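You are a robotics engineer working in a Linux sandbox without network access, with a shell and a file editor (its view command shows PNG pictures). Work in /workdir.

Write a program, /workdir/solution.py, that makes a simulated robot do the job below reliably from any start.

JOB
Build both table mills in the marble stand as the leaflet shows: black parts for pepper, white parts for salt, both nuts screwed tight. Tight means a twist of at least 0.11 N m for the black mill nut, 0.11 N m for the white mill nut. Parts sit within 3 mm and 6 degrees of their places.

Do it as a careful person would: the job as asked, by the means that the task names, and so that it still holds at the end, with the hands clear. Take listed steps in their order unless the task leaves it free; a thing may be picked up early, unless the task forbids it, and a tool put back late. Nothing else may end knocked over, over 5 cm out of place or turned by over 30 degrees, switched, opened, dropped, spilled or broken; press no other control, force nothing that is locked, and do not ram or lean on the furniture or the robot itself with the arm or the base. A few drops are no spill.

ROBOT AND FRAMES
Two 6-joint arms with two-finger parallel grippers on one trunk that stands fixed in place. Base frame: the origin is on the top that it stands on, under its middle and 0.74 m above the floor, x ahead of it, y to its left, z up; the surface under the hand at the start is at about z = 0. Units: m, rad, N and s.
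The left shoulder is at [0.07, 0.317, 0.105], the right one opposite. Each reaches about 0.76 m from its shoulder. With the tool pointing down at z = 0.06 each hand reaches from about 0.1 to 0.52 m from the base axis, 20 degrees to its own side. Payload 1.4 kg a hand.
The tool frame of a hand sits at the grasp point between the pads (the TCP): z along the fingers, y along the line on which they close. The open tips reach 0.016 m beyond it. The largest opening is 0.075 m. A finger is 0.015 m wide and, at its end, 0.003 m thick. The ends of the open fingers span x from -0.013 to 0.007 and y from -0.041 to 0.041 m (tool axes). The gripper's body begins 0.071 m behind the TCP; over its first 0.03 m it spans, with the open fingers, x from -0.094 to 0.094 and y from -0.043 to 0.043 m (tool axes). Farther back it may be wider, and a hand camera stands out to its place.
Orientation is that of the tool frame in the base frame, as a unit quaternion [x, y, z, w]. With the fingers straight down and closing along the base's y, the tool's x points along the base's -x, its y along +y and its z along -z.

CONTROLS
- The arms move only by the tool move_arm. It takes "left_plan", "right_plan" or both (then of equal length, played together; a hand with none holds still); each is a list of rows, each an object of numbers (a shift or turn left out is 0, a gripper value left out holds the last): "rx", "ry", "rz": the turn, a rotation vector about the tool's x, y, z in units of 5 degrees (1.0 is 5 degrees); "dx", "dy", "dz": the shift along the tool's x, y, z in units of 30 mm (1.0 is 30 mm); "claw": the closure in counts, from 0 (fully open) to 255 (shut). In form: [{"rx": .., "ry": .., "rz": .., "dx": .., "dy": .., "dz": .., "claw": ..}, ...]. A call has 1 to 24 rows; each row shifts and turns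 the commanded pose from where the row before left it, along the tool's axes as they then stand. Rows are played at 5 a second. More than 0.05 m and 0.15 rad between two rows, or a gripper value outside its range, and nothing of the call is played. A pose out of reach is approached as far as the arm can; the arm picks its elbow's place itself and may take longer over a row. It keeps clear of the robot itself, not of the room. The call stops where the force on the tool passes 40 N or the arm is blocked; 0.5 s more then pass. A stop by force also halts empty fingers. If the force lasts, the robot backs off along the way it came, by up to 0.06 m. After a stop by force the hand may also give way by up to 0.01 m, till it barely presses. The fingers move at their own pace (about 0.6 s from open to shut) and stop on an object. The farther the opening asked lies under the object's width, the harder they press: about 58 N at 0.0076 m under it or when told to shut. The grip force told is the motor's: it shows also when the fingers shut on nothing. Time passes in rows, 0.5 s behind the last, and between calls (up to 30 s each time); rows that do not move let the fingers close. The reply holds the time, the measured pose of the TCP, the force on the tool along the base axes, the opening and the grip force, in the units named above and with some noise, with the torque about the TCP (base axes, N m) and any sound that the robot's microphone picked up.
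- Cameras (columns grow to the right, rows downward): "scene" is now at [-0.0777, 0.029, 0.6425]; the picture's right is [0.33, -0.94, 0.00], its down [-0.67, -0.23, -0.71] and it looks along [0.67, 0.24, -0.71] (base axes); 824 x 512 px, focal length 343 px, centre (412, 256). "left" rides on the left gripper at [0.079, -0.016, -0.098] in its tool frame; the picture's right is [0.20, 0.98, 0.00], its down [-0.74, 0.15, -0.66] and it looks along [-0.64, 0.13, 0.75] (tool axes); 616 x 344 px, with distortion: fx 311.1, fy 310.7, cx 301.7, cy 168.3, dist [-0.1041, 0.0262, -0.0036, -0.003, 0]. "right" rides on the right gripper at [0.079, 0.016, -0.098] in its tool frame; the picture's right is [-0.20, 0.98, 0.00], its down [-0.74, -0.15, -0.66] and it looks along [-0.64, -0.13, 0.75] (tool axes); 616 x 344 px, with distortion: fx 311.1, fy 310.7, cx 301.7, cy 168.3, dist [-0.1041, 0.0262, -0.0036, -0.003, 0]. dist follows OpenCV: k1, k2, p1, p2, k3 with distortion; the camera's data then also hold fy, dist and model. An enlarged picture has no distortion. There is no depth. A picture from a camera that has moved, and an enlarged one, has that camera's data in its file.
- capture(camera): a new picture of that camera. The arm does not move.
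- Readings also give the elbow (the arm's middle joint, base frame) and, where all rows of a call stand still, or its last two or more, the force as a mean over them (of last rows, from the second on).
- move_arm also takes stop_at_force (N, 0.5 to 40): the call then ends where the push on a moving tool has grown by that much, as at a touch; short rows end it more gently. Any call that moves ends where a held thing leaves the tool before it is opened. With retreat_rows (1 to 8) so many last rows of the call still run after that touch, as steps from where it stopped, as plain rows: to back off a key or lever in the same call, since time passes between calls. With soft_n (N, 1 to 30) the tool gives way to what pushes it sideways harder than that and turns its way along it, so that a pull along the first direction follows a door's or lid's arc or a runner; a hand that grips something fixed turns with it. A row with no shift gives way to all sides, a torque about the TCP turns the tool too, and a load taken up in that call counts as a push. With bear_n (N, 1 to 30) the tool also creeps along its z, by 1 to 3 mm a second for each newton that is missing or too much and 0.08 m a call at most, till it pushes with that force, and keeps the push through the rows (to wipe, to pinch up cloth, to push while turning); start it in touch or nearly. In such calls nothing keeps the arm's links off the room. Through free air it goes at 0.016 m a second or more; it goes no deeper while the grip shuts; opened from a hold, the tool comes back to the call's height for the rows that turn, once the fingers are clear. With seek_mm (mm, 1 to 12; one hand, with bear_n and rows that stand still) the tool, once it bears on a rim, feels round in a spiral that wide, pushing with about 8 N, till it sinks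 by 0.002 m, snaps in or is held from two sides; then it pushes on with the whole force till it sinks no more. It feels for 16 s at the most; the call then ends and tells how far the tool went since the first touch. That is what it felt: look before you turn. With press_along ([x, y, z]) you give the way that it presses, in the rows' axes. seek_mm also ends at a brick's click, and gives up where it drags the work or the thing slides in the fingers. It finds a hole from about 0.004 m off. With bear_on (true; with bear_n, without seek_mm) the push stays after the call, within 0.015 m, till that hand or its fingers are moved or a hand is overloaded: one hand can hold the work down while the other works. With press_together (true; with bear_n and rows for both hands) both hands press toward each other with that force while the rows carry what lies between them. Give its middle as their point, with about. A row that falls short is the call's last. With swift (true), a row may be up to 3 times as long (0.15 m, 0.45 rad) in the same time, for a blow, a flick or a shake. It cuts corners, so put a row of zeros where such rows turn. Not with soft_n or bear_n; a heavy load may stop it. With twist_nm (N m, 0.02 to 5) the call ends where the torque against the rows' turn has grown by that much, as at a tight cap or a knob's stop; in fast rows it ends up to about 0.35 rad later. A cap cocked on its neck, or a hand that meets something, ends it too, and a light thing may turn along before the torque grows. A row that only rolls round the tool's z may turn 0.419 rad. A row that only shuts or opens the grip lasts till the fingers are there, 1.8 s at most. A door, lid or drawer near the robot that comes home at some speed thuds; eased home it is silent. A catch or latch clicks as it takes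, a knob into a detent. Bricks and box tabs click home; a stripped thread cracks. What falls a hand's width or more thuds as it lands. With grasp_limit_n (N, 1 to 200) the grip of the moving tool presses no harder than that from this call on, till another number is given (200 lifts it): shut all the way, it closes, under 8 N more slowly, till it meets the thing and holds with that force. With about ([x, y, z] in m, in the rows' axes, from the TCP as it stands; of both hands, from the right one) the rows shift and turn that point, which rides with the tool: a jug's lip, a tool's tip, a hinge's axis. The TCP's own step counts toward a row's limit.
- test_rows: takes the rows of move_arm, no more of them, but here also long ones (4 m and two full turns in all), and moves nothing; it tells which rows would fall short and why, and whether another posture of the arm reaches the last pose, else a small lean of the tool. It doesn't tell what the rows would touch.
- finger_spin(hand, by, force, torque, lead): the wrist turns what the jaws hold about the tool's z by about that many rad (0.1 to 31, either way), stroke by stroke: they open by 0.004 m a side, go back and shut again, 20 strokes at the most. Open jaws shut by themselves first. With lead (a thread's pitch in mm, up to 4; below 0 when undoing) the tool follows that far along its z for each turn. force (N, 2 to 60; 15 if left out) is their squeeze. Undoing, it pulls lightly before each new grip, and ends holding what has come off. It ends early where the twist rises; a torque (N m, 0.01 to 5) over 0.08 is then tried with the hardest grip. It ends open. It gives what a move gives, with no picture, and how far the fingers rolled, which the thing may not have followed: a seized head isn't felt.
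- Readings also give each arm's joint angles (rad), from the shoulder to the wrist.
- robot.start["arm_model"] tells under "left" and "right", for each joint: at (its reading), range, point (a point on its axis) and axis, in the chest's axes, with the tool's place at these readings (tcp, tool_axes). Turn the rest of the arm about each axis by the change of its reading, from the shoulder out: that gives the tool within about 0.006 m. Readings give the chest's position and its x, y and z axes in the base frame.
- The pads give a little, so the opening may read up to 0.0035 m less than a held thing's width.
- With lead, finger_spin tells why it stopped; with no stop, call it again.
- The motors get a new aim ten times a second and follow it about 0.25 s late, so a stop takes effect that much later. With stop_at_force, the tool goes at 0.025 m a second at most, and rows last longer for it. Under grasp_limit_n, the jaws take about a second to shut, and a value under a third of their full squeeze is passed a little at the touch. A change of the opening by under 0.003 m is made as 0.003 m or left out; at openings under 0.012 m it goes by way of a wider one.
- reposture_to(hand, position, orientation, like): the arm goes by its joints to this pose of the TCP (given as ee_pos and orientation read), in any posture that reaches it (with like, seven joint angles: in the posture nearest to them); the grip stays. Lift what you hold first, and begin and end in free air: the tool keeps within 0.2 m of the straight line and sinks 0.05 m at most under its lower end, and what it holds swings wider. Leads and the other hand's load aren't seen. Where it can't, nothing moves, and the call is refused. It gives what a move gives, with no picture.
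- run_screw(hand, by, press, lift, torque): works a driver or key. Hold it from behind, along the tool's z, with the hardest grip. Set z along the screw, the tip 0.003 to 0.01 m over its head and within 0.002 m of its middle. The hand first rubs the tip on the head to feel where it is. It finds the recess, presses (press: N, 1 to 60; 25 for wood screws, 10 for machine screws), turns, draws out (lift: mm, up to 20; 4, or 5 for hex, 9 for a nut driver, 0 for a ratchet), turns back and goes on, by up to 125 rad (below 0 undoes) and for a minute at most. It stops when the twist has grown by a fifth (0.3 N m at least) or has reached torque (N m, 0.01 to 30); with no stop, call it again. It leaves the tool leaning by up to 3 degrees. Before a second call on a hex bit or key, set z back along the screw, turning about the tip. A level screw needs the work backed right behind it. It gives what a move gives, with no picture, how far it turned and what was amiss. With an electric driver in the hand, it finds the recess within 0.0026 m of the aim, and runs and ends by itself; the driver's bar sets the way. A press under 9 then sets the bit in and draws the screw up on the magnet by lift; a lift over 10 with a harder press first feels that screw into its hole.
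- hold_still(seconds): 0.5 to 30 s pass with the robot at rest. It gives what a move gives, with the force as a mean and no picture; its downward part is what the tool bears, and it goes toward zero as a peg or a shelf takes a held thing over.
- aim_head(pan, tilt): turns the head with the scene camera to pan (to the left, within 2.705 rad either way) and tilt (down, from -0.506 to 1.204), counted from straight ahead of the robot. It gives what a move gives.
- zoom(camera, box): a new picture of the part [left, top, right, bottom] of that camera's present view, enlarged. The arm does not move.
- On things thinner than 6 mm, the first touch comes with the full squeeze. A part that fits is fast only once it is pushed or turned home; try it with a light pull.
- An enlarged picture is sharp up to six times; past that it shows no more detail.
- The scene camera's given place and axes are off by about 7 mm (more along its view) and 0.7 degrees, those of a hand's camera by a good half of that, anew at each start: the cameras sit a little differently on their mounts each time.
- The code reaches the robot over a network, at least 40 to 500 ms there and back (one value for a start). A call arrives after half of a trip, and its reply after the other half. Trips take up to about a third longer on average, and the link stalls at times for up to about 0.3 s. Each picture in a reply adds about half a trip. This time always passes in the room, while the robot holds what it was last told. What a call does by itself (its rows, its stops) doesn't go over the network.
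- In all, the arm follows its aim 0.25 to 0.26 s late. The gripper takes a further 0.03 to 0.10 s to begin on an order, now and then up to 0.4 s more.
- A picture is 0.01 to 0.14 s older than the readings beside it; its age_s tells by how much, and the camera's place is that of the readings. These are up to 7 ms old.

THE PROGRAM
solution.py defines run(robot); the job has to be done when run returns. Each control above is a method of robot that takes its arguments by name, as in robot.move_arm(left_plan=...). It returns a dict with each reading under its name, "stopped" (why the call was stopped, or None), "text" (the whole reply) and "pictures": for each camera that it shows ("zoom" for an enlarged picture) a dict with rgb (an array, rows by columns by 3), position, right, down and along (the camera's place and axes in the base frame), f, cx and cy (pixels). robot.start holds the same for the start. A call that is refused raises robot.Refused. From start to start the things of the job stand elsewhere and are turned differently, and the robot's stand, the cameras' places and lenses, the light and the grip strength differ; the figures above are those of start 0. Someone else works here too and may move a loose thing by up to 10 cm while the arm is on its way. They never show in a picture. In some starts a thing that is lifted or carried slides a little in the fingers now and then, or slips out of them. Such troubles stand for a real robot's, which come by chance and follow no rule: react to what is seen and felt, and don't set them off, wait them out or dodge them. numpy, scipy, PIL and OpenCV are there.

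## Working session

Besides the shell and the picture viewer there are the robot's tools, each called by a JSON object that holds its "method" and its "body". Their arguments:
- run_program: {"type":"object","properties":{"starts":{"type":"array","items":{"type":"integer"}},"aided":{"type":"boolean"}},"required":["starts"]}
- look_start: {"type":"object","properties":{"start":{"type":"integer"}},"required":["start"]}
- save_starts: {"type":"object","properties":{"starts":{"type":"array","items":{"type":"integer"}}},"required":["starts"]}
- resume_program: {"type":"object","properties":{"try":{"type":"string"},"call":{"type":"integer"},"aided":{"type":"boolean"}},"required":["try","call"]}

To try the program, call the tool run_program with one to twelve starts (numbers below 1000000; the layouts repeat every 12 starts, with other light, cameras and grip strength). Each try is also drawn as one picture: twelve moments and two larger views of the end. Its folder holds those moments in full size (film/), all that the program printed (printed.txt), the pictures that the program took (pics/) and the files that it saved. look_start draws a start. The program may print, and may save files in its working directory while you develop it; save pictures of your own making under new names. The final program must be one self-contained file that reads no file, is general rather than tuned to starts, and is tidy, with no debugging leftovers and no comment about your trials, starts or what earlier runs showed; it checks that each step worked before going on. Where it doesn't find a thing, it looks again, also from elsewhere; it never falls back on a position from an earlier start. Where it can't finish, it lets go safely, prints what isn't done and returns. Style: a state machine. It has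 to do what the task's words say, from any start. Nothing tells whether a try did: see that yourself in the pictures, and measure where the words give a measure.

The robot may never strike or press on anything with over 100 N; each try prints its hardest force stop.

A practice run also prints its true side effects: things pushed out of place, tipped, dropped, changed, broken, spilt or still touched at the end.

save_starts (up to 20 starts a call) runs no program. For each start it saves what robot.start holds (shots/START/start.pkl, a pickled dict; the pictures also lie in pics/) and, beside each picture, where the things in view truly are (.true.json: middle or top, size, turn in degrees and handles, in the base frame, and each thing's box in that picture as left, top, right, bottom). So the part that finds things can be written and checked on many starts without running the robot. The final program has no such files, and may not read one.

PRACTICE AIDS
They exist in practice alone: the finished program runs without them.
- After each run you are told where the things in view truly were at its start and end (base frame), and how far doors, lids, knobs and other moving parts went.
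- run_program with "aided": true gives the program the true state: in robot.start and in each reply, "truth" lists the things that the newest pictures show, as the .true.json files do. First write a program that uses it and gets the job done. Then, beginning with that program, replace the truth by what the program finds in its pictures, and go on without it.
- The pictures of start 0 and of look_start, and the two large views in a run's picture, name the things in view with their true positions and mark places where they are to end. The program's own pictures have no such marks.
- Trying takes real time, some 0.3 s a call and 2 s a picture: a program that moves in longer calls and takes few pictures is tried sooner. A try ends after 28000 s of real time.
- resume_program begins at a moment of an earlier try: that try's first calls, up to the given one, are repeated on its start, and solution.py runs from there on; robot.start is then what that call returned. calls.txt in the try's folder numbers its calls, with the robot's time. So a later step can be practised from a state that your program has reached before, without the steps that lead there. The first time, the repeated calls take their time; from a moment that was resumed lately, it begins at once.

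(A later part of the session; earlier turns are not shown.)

```bash
cd /workdir; ls; ls dev; wc -l dev/p*.py
```

```text
dev
pics
runs
shots
solution.py
start0
__pycache__
bak6
bak7
bak8
build.sh
crops.py
dbg.py
ds.py
e1.py
e2.py
e3.py
e4.py
e5.py
ed.py
emu.py
exp_aided1.py
final.py
final_032.py
g.sh
geo.py
gr.py
hc.py
jars.pkl
jl.sh
kin0.py
lay.py
lg.sh
lib0.py
log.txt
mill.py
mont.py
ov.py
ovs.py
p1_base.py
p2_vision.py
p3_arm.py
p4_world.py
p5_survey.py
p6_plan.py
p7_scout.py
p8_pick.py
p9_fit.py
p9_job.py
pics.py
plot.py
rec.py
rep.py
rs.sh
show.py
sm.py
stub.py
stub_inject.py
t1.py
t10.py
t11.py
t12.py
t13.py
t14.py
t15.py
t16.py
t17.py
t18.py
t19.py
t2.py
t20.py
t21.py
t22.py
t23.py
t24.py
t25.py
t26.py
t27.py
t28.py
t29.py
t3.py
t30.py
t31.py
t32.py
t33.py
t34.py
t35.py
t36.py
t37.py
t38.py
t39.py
t4.py
t40.py
t41.py
t5.py
t6.py
t7.py
t8.py
t9.py
vt.py
   127 dev/p1_base.py
   502 dev/p2_vision.py
   343 dev/p3_arm.py
   160 dev/p4_world.py
   380 dev/p5_survey.py
   152 dev/p6_plan.py
   106 dev/p7_scout.py
   345 dev/p8_pick.py
   411 dev/p9_fit.py
   184 dev/p9_job.py
    16 dev/pics.py
     8 dev/plot.py
  2734 total
```

```bash
cd /workdir/dev; cat p9_job.py
```

```text
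# ---------------------------------------------------------------------------------- the job

class Job:
    """The state machine: each state is a method that does its work and returns the next state."""

    MOST_TROUBLES = 24      # on one step

    def __init__(self, robot):
        self.crew = Crew(robot)
        self.world = self.crew.world
        self.scout, self.picker, self.fitter = Scout(self.crew), Picker(self.crew), Fitter(self.crew)
        self.mill = self.grasp = self.gauge = None      # what is being worked on, and how
        self.troubles = 0

    def run(self):
        state = self.wake
        while state and self.troubles <= self.MOST_TROUBLES:
            self.picker.whim = 0.3 * max(self.troubles - 2, 0)
            try:
                state = state()
            except (Trouble, ValueError, IndexError) as trouble:        # the latter two: a picture left nothing to reckon with
                if not isinstance(trouble, Trouble): print(__import__("traceback").format_exc())  #DBG
                print(f"{state.__name__}: {trouble}")
                self.troubles += 1
                state = self.recover
        if state:
            self.give_up()

    def wake(self):
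        self.crew.wake()
        return self.survey

    def survey(self):
        for arm in self.crew.arms:
            if not arm.load:
                self.crew.park(arm)
        self.scout.survey()
        return self.deliver if any(arm.load for arm in self.crew.arms) else self.choose

    def choose(self):
        """Takes the leaflet's steps in their order, each for both mills."""
        for arm in self.crew.arms:
            self.crew.park(arm)
        if not self.scout.unchanged():
            return self.survey
        mills = sorted(self.world.mills, key=lambda mill: -mill.well[1])
        for self.mill in mills:
            if not self.mill.checked:
                return self.check
            if not self.mill.needs() and not self.mill.tight:
                return self.screw
        if not self.world.wanted():
            return self.inspect
        most = max(len(mill.needs()) for mill in mills)
        for self.mill in (mill for mill in mills if len(mill.needs()) == most):
            things = [thing for thing in self.world.loose if (thing.kind, thing.colour) == self.mill.needs()[0]]
            if things:
                self.grasp, self.scout.lost_at = self.picker.choose(things, self.mill), things[0].middle
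                if self.grasp is None:
                    self.world.loose = [thing for thing in self.world.loose if thing not in things]
                    raise Trouble(f"neither hand can get at the {things[0]}")
                return self.pick
        return self.search

    def search(self):
        while not any(str(thing) == "{1} {0}".format(*self.mill.needs()[0]) for thing in self.world.loose):
            if not self.scout.search():
                self.scout.mistaken.clear()
                self.troubles += 3
                raise Trouble("a {1} {0} is nowhere to be seen".format(*self.mill.needs()[0]))
        return self.choose

    def pick(self):
        thing = self.grasp.thing
        self.scout.lost_at = thing.middle
        try:
            if self.grasp.stroke is not None:
                self.troubles += 1
                self.picker.shove(self.grasp)
                return self.survey
            if self.picker.pick(self.grasp):
                return self.deliver
        except Gone:
            self.world.loose.remove(thing)
            self.scout.mistaken.append(thing)
            raise
        self.troubles += 1
        return self.choose

    def deliver(self):
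        """Fits the part in; or, if this hand cannot do so as it holds it, stands it up for the left hand."""
        arm = next(arm for arm in self.crew.arms if arm.load)
        thing = arm.load
        berth = self.fitter.berth(self.mill, thing.kind, arm.grip) if arm is self.crew.left and thing.tries < 2 else None
        if berth is None:
            self.troubles += 1
            self.picker.put_down(arm)
            return self.survey
        thing.tries += 1
        self.gauge = self.fitter.approach(self.mill, thing.kind, berth)
        return self.fit_in

    def fit_in(self):
        self.fitter.fit_in(self.gauge)
        return self.check

    def check(self):
        """Looks whether the part that went into the mill last sits right."""
        mill, kind = self.mill, self.mill.parts[-1]
        self.gauge = self.gauge or self.fitter.approach(mill, kind, self.fitter.hover(mill, kind, HOLDS[kind]))
        try:
            if not self.fitter.seated(self.gauge):
                return self.regrip
        except Gone:
            mill.remove()
            raise
        print(f"the {kind} of the {mill} is in place")
        mill.checked, self.gauge, self.troubles = True, None, 0
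        self.crew.park(self.crew.right)
        return self.screw if kind == "nut" else self.choose

    def regrip(self):
        """Takes hold of a part that sits wrongly on its mill, to fit it in again."""
        gauge, arm = self.gauge, self.crew.left
        print(f"the {gauge.kind} of the {self.mill} does not sit right")
        self.troubles += 2
        pose = gauge.frame * gauge.place
        grip = tips_at(pose.on_axis(HOLDS[gauge.kind]), arm.pose.R).inverse() * pose
        self.picker.close_in(arm, Thing(gauge.kind, self.mill.colour, pose), pose, grip, [(gauge.base, gauge.frame)])
        self.mill.remove()
        self.fitter.lift(gauge, 0.007)
        return self.fit_in

    def screw(self):
        self.fitter.screw(self.mill)
        print(f"the nut of the {self.mill} is tight")
        self.troubles = 0
        return self.choose

    def inspect(self):
        for mill in self.world.mills:
            view = self.crew.head.look(mill.well + mill.shape.corners, 0.02)
            fit = Fit(view, mill.shape, Pose(mill.well), 0.005, 0.05, screens=[(STAND, self.world.stand)]).run()
            if fit.score < 0.4 or angle_between(fit.pose.axis, UP) > 0.1:
                print(f"not done: the {mill} does not seem to stand straight in its well")
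        print("both mills are built")

    def free_hand(self, arm):
        """Draws a hand out of where it was working; a part that it lost over a mill may have fallen into place."""
        tips = arm.pose.point(TIPS)
        over = next((mill for mill in self.world.mills if mill.well is not None and norm((tips - mill.well)[:2]) < 0.03), None)
        if arm.load and not (arm.holding() and (arm.load.kind, arm.load.colour) in self.mill.needs()):
            if over is self.mill and (arm.load.kind, arm.load.colour) in over.needs():
                over.add(arm.load.kind)
            arm.let_go()
        if arm.load and over:
            rise = over.well[2] + HOVERS[arm.load.kind] - (arm.pose * arm.grip).p[2]
            arm.slide(arm.pose.shifted(UP * max(rise, 0.0)), step=0.006)
        elif not arm.load and (over or tips[2] < 0.1):
            arm.slide(arm.pose.shifted(-arm.pose.axis * 0.05), step=0.008)

    def recover(self):
        self.gauge = None
        for arm in self.crew.arms:
            self.free_hand(arm)
        return self.survey if self.crew.head else self.wake

    def give_up(self):
        for arm in self.crew.arms:
            for step in (self.free_hand, self.picker.put_down, self.crew.park):
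                try:
                    if arm.load or step != self.picker.put_down:
                        step(arm)
                except Trouble as trouble:
                    print(trouble)
        for mill in self.world.mills:
            if not mill.tight:
                lacking = ", ".join(kind for kind, _ in mill.needs())
                print(f"not done: the {mill} lacks its {lacking}" if lacking else f"not done: the nut of the {mill} is not tight")


def run(robot):
    Job(robot).run()
```

```bash
cd /workdir/dev; cat p9_fit.py
```

```text
# ---------------------------------------------------------------------------------- fitting parts in

class Gauge:
    """Tells where a part is in its mill's frame. Each camera measures well across its line of sight."""

    def __init__(self, crew, mill, kind):
        self.crew, self.arm, self.mill, self.kind, self.part = crew, crew.left, mill, kind, SHAPES[kind]
        self.key = 0.044 if kind == "crown" else 0.0        # the height on the part that has to meet its mate
        self.cameras, self.vantages = [self.arm.camera], []
        self.seen, self.bias = {}, {}       # by camera: where it sees the mill, and how it misplaces the held part
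        self.place, self.scores = None, []  # of the last reading
        self.frame = Pose(mill.well)        # the mill, in the left arm's readings
        self.neighbours = [(other.shape, Pose(other.well - mill.well)) for other in crew.world.mills if other.parts and other is not mill]
        place = crew.world.stand.shifted(-mill.well)
        stand = Block(place.point(STAND.corners) / MM, [(place.point(line) / MM, weight) for line, weight in STAND.lines])
        if kind == "jar":
            self.base, self.span, self.marks = stand, (-0.02, 0.02), np.array(circle(0, 0, 0.01, 0.05))
        else:
            self.base = mill.shapes[STEPS.index(kind) - 1]
            self.span, self.marks = (0.02, 0.16), np.array(circle(0, 0, 0.07, 0.028) + circle(0, 0, 0.15, 0.02))
        self.scene = Group([(self.base, ORIGIN)] + self.neighbours + [(stand, ORIGIN)] * (kind != "jar"))

    def expected(self):
        return self.frame.inverse() * self.arm.pose * self.arm.grip

    def fingers(self, place):
        """The left fingers for a camera that sees the mill at `place`."""
        return [(shape, place * self.frame.inverse() * pose) for shape, pose in self.arm.fingers()]

    def screens(self, camera, place):
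        """What may hide mill or part from this camera, which sees the mill at `place`."""
        return [(shape, place * pose) for shape, pose in self.neighbours] + [self.arm.body(0.7)] * (camera is self.crew.head)

    def fit_mill(self, camera, part, close, guesses):
        """Fits the mill, in a picture that also holds the part, by guesses of (pose, spread, tilt) until one does well."""
        place, spread, _ = guesses[0]
        part = place * part
        marks = [part.on_axis(-0.025), part.on_axis(0.028), place.on_axis(GATES[self.kind][0][0] - 0.02)] if close else place.point(self.marks)
        view = camera.look(np.vstack([marks, part.point(self.part.corners)]), 2 * np.max(spread))
        screens = self.screens(camera, place) + self.fingers(place) + [(self.part, part)]
        best = None
        for guess in guesses:
            if best is None or best.score < 0.75:
                fit = Fit(view, self.base, *guess, screens, self.span).run()
                best = fit if best is None or fit.score > best.score + 0.06 else best
        return best

    def first_sight(self, camera, part):
        """Guesses for the mill, from a picture of the stand with all that is in it. A camera errs most in where it points."""
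        own = camera is self.arm.camera
        well = self.frame if own else Pose(self.mill.well)
        view = camera.look(well.point(self.scene.corners), 0.02)
        screens = self.fingers(well) + [(self.part, well * part)] + [self.arm.body(0.7)] * (not own)
        pose = rough_fit(view, self.scene, well, screens, np.mean(self.span)).pose
        aimed = well.turned(turn_onto(*(place.on_axis(np.mean(self.span)) - view.eye for place in (well, pose))), view.eye)
        sight = aimed.p - view.eye
        return [(aimed, lopsided(sight, 0.008, 0.003), lopsided(sight, 0.05, 0.03)), (pose, 0.003, 0.02)][::-1 if own else 1]

    def find_mill(self, camera, part):
        """The fit of the mill for this camera; the part should be at this pose on it."""
        own = camera is self.arm.camera
        if camera not in self.seen:
            fit = self.fit_mill(camera, part, False, self.first_sight(camera, part))
            self.seen[camera] = fit.pose
        elif own:
            fit = self.fit_mill(camera, part, False, [(self.frame, 0.003, 0.015)])
        if not own:
            guesses = [(self.seen[camera], vec(0.002, 0.002, rise), 0.004) for rise in (0.0004, 0.003)]
            fit = self.fit_mill(camera, part, self.kind != "jar", guesses)
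        if fit.score < 0.45:
            del self.seen[camera]
            return None
        self.seen[camera] = fit.pose
        self.frame = fit.pose if own else self.frame
        return fit

    def find_hand(self, camera, base, spread):
        """Where the mill would be, going by the left fingers in the picture of another camera; None if they do not show."""
        tool = base.pose * self.frame.inverse() * self.arm.pose
        shape = finger_pair(1 if tool.local(base.view.eye)[1] > 0 else -1, self.arm.opening)
        screens = self.screens(camera, base.pose) + [(self.base, base.pose), (self.part, base.pose * self.expected())]
        fit = Fit(base.view, shape, tool, spread, 0.015, screens).run()
        self.hand = fit  #DBG
        return fit.pose * tool.inverse() * base.pose if fit.score > 0.5 else None

    def find_part(self, camera, base, guess, sights, held):
        """Fits the part in the mill's picture; near the line on which another camera saw it, if one did."""
        shape, jar = self.part, self.kind == "jar"
        narrow, wide, tilt = (0.008, 0.014, 0.1) if jar else (0.003, 0.012, 0.04)
        for guess, eye, _ in list(sights.values())[:1]:
            line = base.pose.R @ (guess.p - eye)
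            narrow, wide, tilt = lopsided(line, 0.003, 0.001), lopsided(line, 0.012, 0.002), 0.03
            if self.kind == "spring" and held:
                shape, narrow = SPRING_END, narrow + lopsided(base.pose.axis, 0.0015, 0.0)
        hand = held and not jar and self.find_hand(camera, base, wide)
        place = hand or base.pose
        screens = self.screens(camera, base.pose) + self.fingers(place) + [(self.base, base.pose)]
        trusted = hand or jar or not held or len(self.scores) > 1
        for spread, least in [(narrow, 0.36 if held and (jar or shape is SPRING_END) else 0.42)] * bool(trusted) + [(wide, 0.52)] * held:
            fit = Fit(base.view, shape, place * guess, spread, tilt, screens).run()
            if fit.score > least:
                return fit
        return None

    def read(self, resting=None):
        """The part's pose: of the held part, or of one that should be `resting` at this height."""
        arm, sights, held = self.arm, {}, resting is None
        expected = self.expected if held else lambda: Pose(UP * resting)
        for camera in self.cameras:
            own = camera is arm.camera
            if own and self.kind == "jar":
                if held:
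                    arm.review_grip()
                continue
            base = self.find_mill(camera, expected())
            if own and held:
                part = arm.review_grip([(self.base, self.frame)])
            else:
                part = base and self.find_part(camera, base, expected(), sights, held)
            if base and part:
                sights[camera] = base.pose.inverse() * part.pose, base.pose.local(base.view.eye), min(base.score, part.score)
            self.log(camera, base, base and part)  #DBG
        self.scores = [score for *_, score in sights.values()]
        if not sights:
            raise Gone(f"the {self.kind} is not seen at the {self.mill}")
        if held and len(sights) == 1:
            sights = {camera: (pose.shifted(-self.bias.get(camera, np.zeros(3))), *rest) for camera, (pose, *rest) in sights.items()}
        pose = self.place = self.fuse(sights.values(), expected(), 0.004 if held else 0.0005 if self.kind == "nut" else 0.0015)
        if held:
            if len(sights) > 1:
                self.bias = {camera: seen.on_axis(self.key) - pose.on_axis(self.key) for camera, (seen, *_) in sights.items()}
            part = arm.pose * arm.grip
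            self.frame = Pose.along(part.p, self.frame.R @ (expected().axis + UP - pose.axis))
            self.frame = self.frame.shifted(part.on_axis(self.key) - self.frame.point(pose.on_axis(self.key)))
        return pose

    def fuse(self, sights, prior, play):
        """Joins the cameras' poses, each weighed by what it can tell, with a prior that has `play` sideways."""
        weights = [np.diag(1 / vec(play, play, 0.006) ** 2)], [np.eye(3) / 0.06 ** 2]
        values = [prior.on_axis(self.key)], [prior.axis]
        for pose, eye, score in sights:
            distance, way = norm(pose.p - eye), unit(pose.on_axis(self.key) - eye)
            along, sideways = np.outer(way, way), np.outer(*[unit(np.cross(way, UP))] * 2)
            weights[0].append(score ** 2 * ((np.eye(3) - along) / (0.00015 + 0.0005 * distance) ** 2 + along / (0.015 * distance) ** 2))
            weights[1].append(score ** 2 * (sideways / 0.01 ** 2 + (np.eye(3) - sideways) / 0.04 ** 2))
            values[0].append(pose.on_axis(self.key))
            values[1].append(pose.axis)
        point, axis = (np.linalg.solve(sum(W), sum(w @ v for w, v in zip(W, V))) for W, V in zip(weights, values))
        return Pose.along(point - unit(axis) * self.key, unit(axis))

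    @property
    def spot(self):
        """How far off the mill's axis the part was last seen."""
        return at_height(self.place.on_axis(self.key), 0)

    def tool_for(self, height, spot):
        """The tool's pose that brings the held part squarely to this height."""
        held = self.arm.pose * self.arm.grip
        turn, key = turn_onto(held.axis, self.frame.axis), held.on_axis(self.key)
        turn *= np.clip(1 - 0.012 / (norm(turn) + 1e-9), 0, 1)
        return self.arm.pose.turned(turn, key).shifted(spot + UP * (height + self.key) - self.frame.local(key))


class Aim:
    """Where a mill's axis lies in a gauge's readings, which are a little off; each try at a gate tells more."""

    SPOTS = np.stack(grid(*[np.linspace(-4, 4, 33) * MM] * 2, [0.0]), axis=1)

    def __init__(self):
        self.belief = (1 + (norm(self.SPOTS) / (1.6 * MM)) ** 2) ** -2.5

    def chances(self, spots, play):
        """Of getting through from each of these spots, for each place that the axis may have."""
        return 0.5 + 0.5 * np.tanh((play - cdist(spots, self.SPOTS)) / (0.5 * MM))

    def best(self, play):
        return self.SPOTS[np.argmax(self.chances(self.SPOTS, play) @ self.belief)]

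    def note(self, spot, play, passed):
        chance = self.chances(spot[None], play)[0]
        self.belief *= 0.15 + (chance if passed else 1 - chance)


class Fitter:
    """Fits the part in the left hand into its mill, and screws nuts down."""

    PUSH = 0.0055       # how far past a gate a part is told to go
    SAFE = 20           # N; the force that stops a part's moves over a mill
    SWING = 1.6         # of one stroke at a nut
    NUT_HOLD, NUT_OPENING = 0.007, 0.04

    def __init__(self, crew):
        self.crew, self.world, self.arm = crew, crew.world, crew.left

    def berth(self, mill, kind, grip):
        """A posture that holds a part, gripped like this, over its mill; None if there is none."""
        if grip.axis[2] > -0.7 or grip.axis[0] > 0.05 or abs(grip.local(TIPS)[2] - HOLDS[kind]) > 0.015:
            return None
        spins = TURNS + self.crew.chance.uniform(0, 0.17)
        stations = [(HOVERS[kind], 0.0), (GATES[kind][0][0], 0.0), (RELEASES[kind] + 0.003, 0.0)]
        stations += [(SEATS[kind], -self.SWING * share) for share in (0.33, 0.67, 1.0)] * (kind == "nut")
        upright = Pose.along(np.zeros(3), grip.axis).R.T
        R = np.array([[rot(UP * (spin + swing)) @ upright for _, swing in stations] for spin in spins])
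        p = mill.well + np.array([UP * height for height, _ in stations]) - R @ grip.p
        planner = self.crew.planner(self.arm, 2 * SHAPES[kind].radius + 0.02, without=(mill, STAND))
        q, slack, room = planner.judge(p, R)
        cost = planner.discomfort(slack, room) + 0.5 * np.abs(q[:, 0, 5] + q[:, -1, 5])
        if kind == "jar":
            cost += 1.5 * planner.hiding(q[:, 1], mill.well + circle(0, 0, 0.014, 0.04)[::4], self.crew.head.whole.eye)
        else:
            cost += 0.8 * unit(R[:, 0] @ self.arm.camera.sight * vec(1, 1, 0))[:, 1] ** 2     # the right camera looks along y
        return q[np.argmin(cost), 0] if room[np.argmin(cost)] > 0 else None

    def approach(self, mill, kind, posture):
        """Brings the left hand over a mill and has that watched."""
        self.crew.travel(self.arm, posture)
        gauge = Gauge(self.crew, mill, kind)
        self.watch(gauge)
        return gauge

    def watch(self, gauge):
        """Brings the right hand's camera to a new place from which it sees the mill from the side; if need be, the head helps."""
        crew, mill, jar = self.crew, gauge.mill, gauge.kind == "jar"
        heights = (0.1, 0.125, 0.148, 0.155 + gauge.part.height / 2)
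        points = mill.well + (circle(0, 0, 0.014, 0.03)[:40:5] if jar else [(0.02 * (-1) ** i, 0, z) for i, z in enumerate(heights)])
        screens = self.world.solids(without=(mill, STAND)) + [self.arm.body(0.5)]
        screens += [(drum(18, 160), Pose(other.well)) for other in self.world.mills if other.parts and other is not mill]
        partner = crew.head.whole.eye if jar else self.arm.pose.point(self.arm.camera.place)
        for leans in ((0.25, 0.4, 0.55), (0.6, 0.75, 0.9))[not jar:]:
            posture = crew.planner(crew.right, WIDEST).vantage(points, screens, leans, partner, gauge.vantages)
            if posture is not None:
                break
        helpers = [crew.right.camera] * (posture is not None) + [crew.head] * (jar or posture is None or len(gauge.vantages) > 0)
        gauge.cameras, gauge.seen = [self.arm.camera] + helpers, {}
        if posture is not None:
            crew.right.open(WIDEST)
            crew.travel(crew.right, posture)
            gauge.vantages.append(crew.right.pose.point(crew.right.camera.place))

    def hover(self, mill, kind, height):
        """Opens the left hand; gives a posture over the mill from which it could grip this part at this height of it."""
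        self.arm.open(2 * SHAPES[kind].radius + 0.02)
        for lean in (0.35, 0.45, 0.55, 0.65)[kind == "jar":]:
            posture = self.berth(mill, kind, tips_at(UP * height, pointing(0.0, lean)).inverse())
            if posture is not None:
                return posture
        raise Trouble(f"the left hand cannot get at the {kind} of the {mill}")

    def move_part(self, gauge, height, aim):
        """Moves the part to this height and toward the aim; a small miss only in part, as the joints stick and slip."""
        miss = gauge.spot - aim
        self.arm.slide(gauge.tool_for(height, aim + 0.3 * miss * (norm(miss) < 0.0025)), step=0.006, stop_at_force=self.SAFE)
        self.arm.check_load()
        gauge.read()

    def align(self, gauge, gate, aim, play):
        """Brings the part in line just over a gate, sinking a little with each correction."""
        tolerance = max(0.8 * play, 0.9 * MM)
        for clear in (0.011, 0.008, 0.006, 0.005, 0.004, 0.004, 0.004, None):
            miss, tilt, over = norm(gauge.spot - aim), angle_between(gauge.place.axis, UP), gauge.place.p[2] - gate
            if max(miss / tolerance, tilt / 0.035) < (1 if clear else 2.5) and 0.001 < over < 0.009:
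                return
            if clear:
                self.move_part(gauge, gate + np.clip(over, 0.004, clear), aim)
        raise Trouble(f"the {gauge.kind} does not come in line with the {gauge.mill}")

    def peck(self, gauge, rise, shift, sink):
        """Lifts the part, shifts it and pushes it down, by steps from where the arm was told to be; tells whether the force stopped that."""
        steps = [UP * rise * t for t in (0, 0.5, 1)] + [shift + UP * (rise - sink * t) for t in (0, 0, 0.4, 0.7, 1)]
        stopped = self.arm.play(self.arm.rows([self.arm.pose.shifted(step) for step in steps]), stop_at_force=self.SAFE)
        self.arm.check_load()
        gauge.read()
        return stopped

    def pass_gate(self, gauge, gate, play, aim):
        """Tries the part at a gate with short pushes, each time where it most likely gets through."""
        for _ in range(4):
            self.align(gauge, gate, aim.best(play), play)
            if play > 3 * MM:
                return
            rise, sink = 0.0, gauge.place.p[2] - gate + self.PUSH
            for _ in range(4):
                stopped = self.peck(gauge, rise, 0.8 * (aim.best(play) - gauge.spot), sink)
                passed = gauge.place.p[2] < gate - 0.002
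                aim.note(gauge.spot, play, passed)
                if passed:
                    return
                if stopped:
                    break
                rise = sink = self.PUSH + 0.004
            self.lift(gauge, 0.005 + self.PUSH * (not stopped))
        raise Trouble(f"the {gauge.kind} keeps catching on the {gauge.mill}")

    def lift(self, gauge, rise):
        self.arm.slide(self.arm.pose.shifted(UP * rise), step=0.004)
        gauge.read()

    def sight(self, gauge):
        """The first reading of the held part; one that goes onto a shaft needs two cameras."""
        for attempt in range(5):
            if attempt in (2, 4):
                self.watch(gauge)
            self.arm.check_load()
                gauge.read()
            if len(gauge.scores) > (gauge.kind != "jar"):
                return gauge.place
        raise Trouble(f"no two cameras see the {gauge.kind} over the {gauge.mill}")

    def insert(self, gauge):
        """Takes the part through its gates and down to where it is let go, the higher the more it has slid up in the fingers."""
        kind, aim, height = gauge.kind, Aim(), self.sight(gauge).p[2]
        for gate, play in GATES[kind]:
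            if gate < height + 0.003:
                self.pass_gate(gauge, gate, play, aim)
        slid = np.clip(HOLDS[kind] - self.arm.grip.local(TIPS)[2], 0, 0.005) * (kind in ("spring", "cone"))
        if gauge.place.p[2] > RELEASES[kind] + slid + 0.0015:
            self.arm.slide(gauge.tool_for(RELEASES[kind] + slid - 0.001, (gauge.spot + aim.best(play)) / 2), step=0.004, stop_at_force=12)

    def fit_in(self, gauge):
        arm, kind = self.arm, gauge.kind
        self.insert(gauge)
        if kind == "nut":
            self.start_thread(gauge)
        arm.let_go()
        gauge.mill.add(kind)
        if kind != "nut":
            arm.slide(arm.pose.shifted(-arm.pose.axis * 0.05), step=0.008)

    @staticmethod
    def seated(gauge):
        """Whether the part that was let go sits in its place, rather than at a gate."""
        low = SEATS[gauge.kind]
        high, places = RELEASES["nut"] if gauge.kind == "nut" else low, {}
        for height in [high] + [gate for gate, _ in GATES[gauge.kind] if gate > high + 0.005]:
            if max(places, default=0.0) < 1.2:
                    place = gauge.read(resting=height)
                    places[sum(gauge.scores) + 0.1 * (height == high)] = place
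        if not places:
            raise Gone(f"the {gauge.kind} is not seen on the {gauge.mill}")
        place = gauge.place = places[max(places)]
        return low - 0.007 < place.p[2] < high + 0.003 and norm(place.p[:2]) < 0.004 and angle_between(place.axis, UP) < 0.1

    def arc(self, frame, angle, step):
        """The poses that turn the hand about the mill's axis."""
        return [self.arm.pose.turned(frame.axis * turn, frame.p) for turn in np.linspace(0, angle, int(abs(angle) / step) + 2)]

    def pressed_stroke(self, frame, press, twist):
        """Presses the held nut along the mill's axis and turns it; tells whether the twist stopped that at once."""
        arm, before = self.arm, self.arm.pose
        down = [float(v) for v in -frame.axis @ arm.pose.R]
        stopped = arm.play(arm.rows([arm.pose] * 5 + self.arc(frame, -self.SWING, 0.085)), bear_n=press, press_along=down, twist_nm=twist)
        if not stopped:
            arm.slide(arm.pose.shifted(UP * press * 0.4 * MM))
        self.turned = norm(rotvec_of(arm.pose.R @ before.R.T))  #DBG
        return stopped and norm(rotvec_of(arm.pose.R @ before.R.T)) < 0.35

    def start_thread(self, gauge):
        """Turns the nut onto its thread, and tries it with a light pull."""
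        self.pressed_stroke(gauge.frame, 5, 0.3)
        self.arm.check_load()
        self.arm.slide(self.arm.pose.shifted(UP * 0.004), step=0.002, stop_at_force=10)
        if gauge.read().p[2] > RELEASES["nut"] + 0.0015:
            raise Trouble(f"the nut did not take the thread of the {gauge.mill}")
        self.arm.slide(self.arm.pose.shifted(-UP * 0.003), step=0.002, stop_at_force=8)

    def aim_at_nut(self, gauge, height, axes):
        """Sets the open fingers round the nut; tells how high the nut is."""
        for _ in range(5):
            height = gauge.read(resting=height).p[2]
            goal = tips_at(gauge.frame.on_axis(height + self.NUT_HOLD), axes)
            miss = norm(goal.p - self.arm.pose.p)
            if miss > 0.0015:
                self.arm.slide(goal, step=0.005, stop_at_force=12 if miss > 0.004 else None)
            if miss < 0.004 and norm(goal.p - self.arm.pose.p) < 0.002:
                return height
        raise Trouble(f"the fingers do not get round the nut of the {gauge.mill}")

    def screw(self, mill):
        """Runs the nut down with light strokes; then presses, so that the jar holds, and turns till the twist rises."""
        self.crew.travel(self.arm, self.hover(mill, "nut", self.NUT_HOLD))
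        arm, gauge = self.arm, Gauge(self.crew, mill, "nut")
        arm.open(self.NUT_OPENING)
        heights = [gauge.read(resting=RELEASES["nut"] - 0.003).p[2]]
        axes = rot(turn_onto(UP, gauge.frame.axis)) @ arm.pose.R
        heights.append(self.aim_at_nut(gauge, heights[-1], axes))
        while heights[-1] > SEATS["nut"] + 0.0011 and (len(heights) < 8 or heights[-1] < heights[-7] - 0.0005):
            arc = self.arc(gauge.frame, -self.SWING, 0.146)
            arm.play([arm.claw_row(0.0), *arm.rows(arc), arm.claw_row(self.NUT_OPENING), *arm.rows(arc[::-1])], grasp_limit_n=GRIP_FORCE)
            self.report(heights[-1], False, False)  #DBG
            heights.append(self.aim_at_nut(gauge, heights[-1], axes))
        stops, nut = 0, Thing("nut", mill.colour, Pose(mill.well))
        for press in np.minimum(np.linspace(13, 25, 30), 19):
            arm.take(nut, gauge.frame * Pose(UP * heights[-1]), GRIP_FORCE + 10)
            stops = stops + 1 if self.pressed_stroke(gauge.frame, press, 0.33) else 0
            self.report(heights[-1], press, stops)  #DBG
            arm.open(self.NUT_OPENING)
            arm.load = None
            if stops == 2:
                if heights[-1] > SEATS["nut"] + 0.002:
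                    raise Trouble(f"the nut of the {mill} jams above its seat")
                arm.slide(arm.pose.shifted(0.04 * UP - 0.02 * arm.pose.axis), step=0.01)
                mill.tight = True
                return
            back = rotvec_of(axes @ arm.pose.R.T) @ gauge.frame.axis
            lift = UP * max(0.0, heights[-1] + self.NUT_HOLD + 0.002 - gauge.frame.local(arm.pose.point(TIPS))[2])
            arm.play(arm.rows([arm.pose] + [pose.shifted(lift) for pose in self.arc(gauge.frame, back, 0.146)]))
            heights.append(self.aim_at_nut(gauge, heights[-1], axes))
        raise Trouble(f"the nut of the {mill} does not get tight")
```

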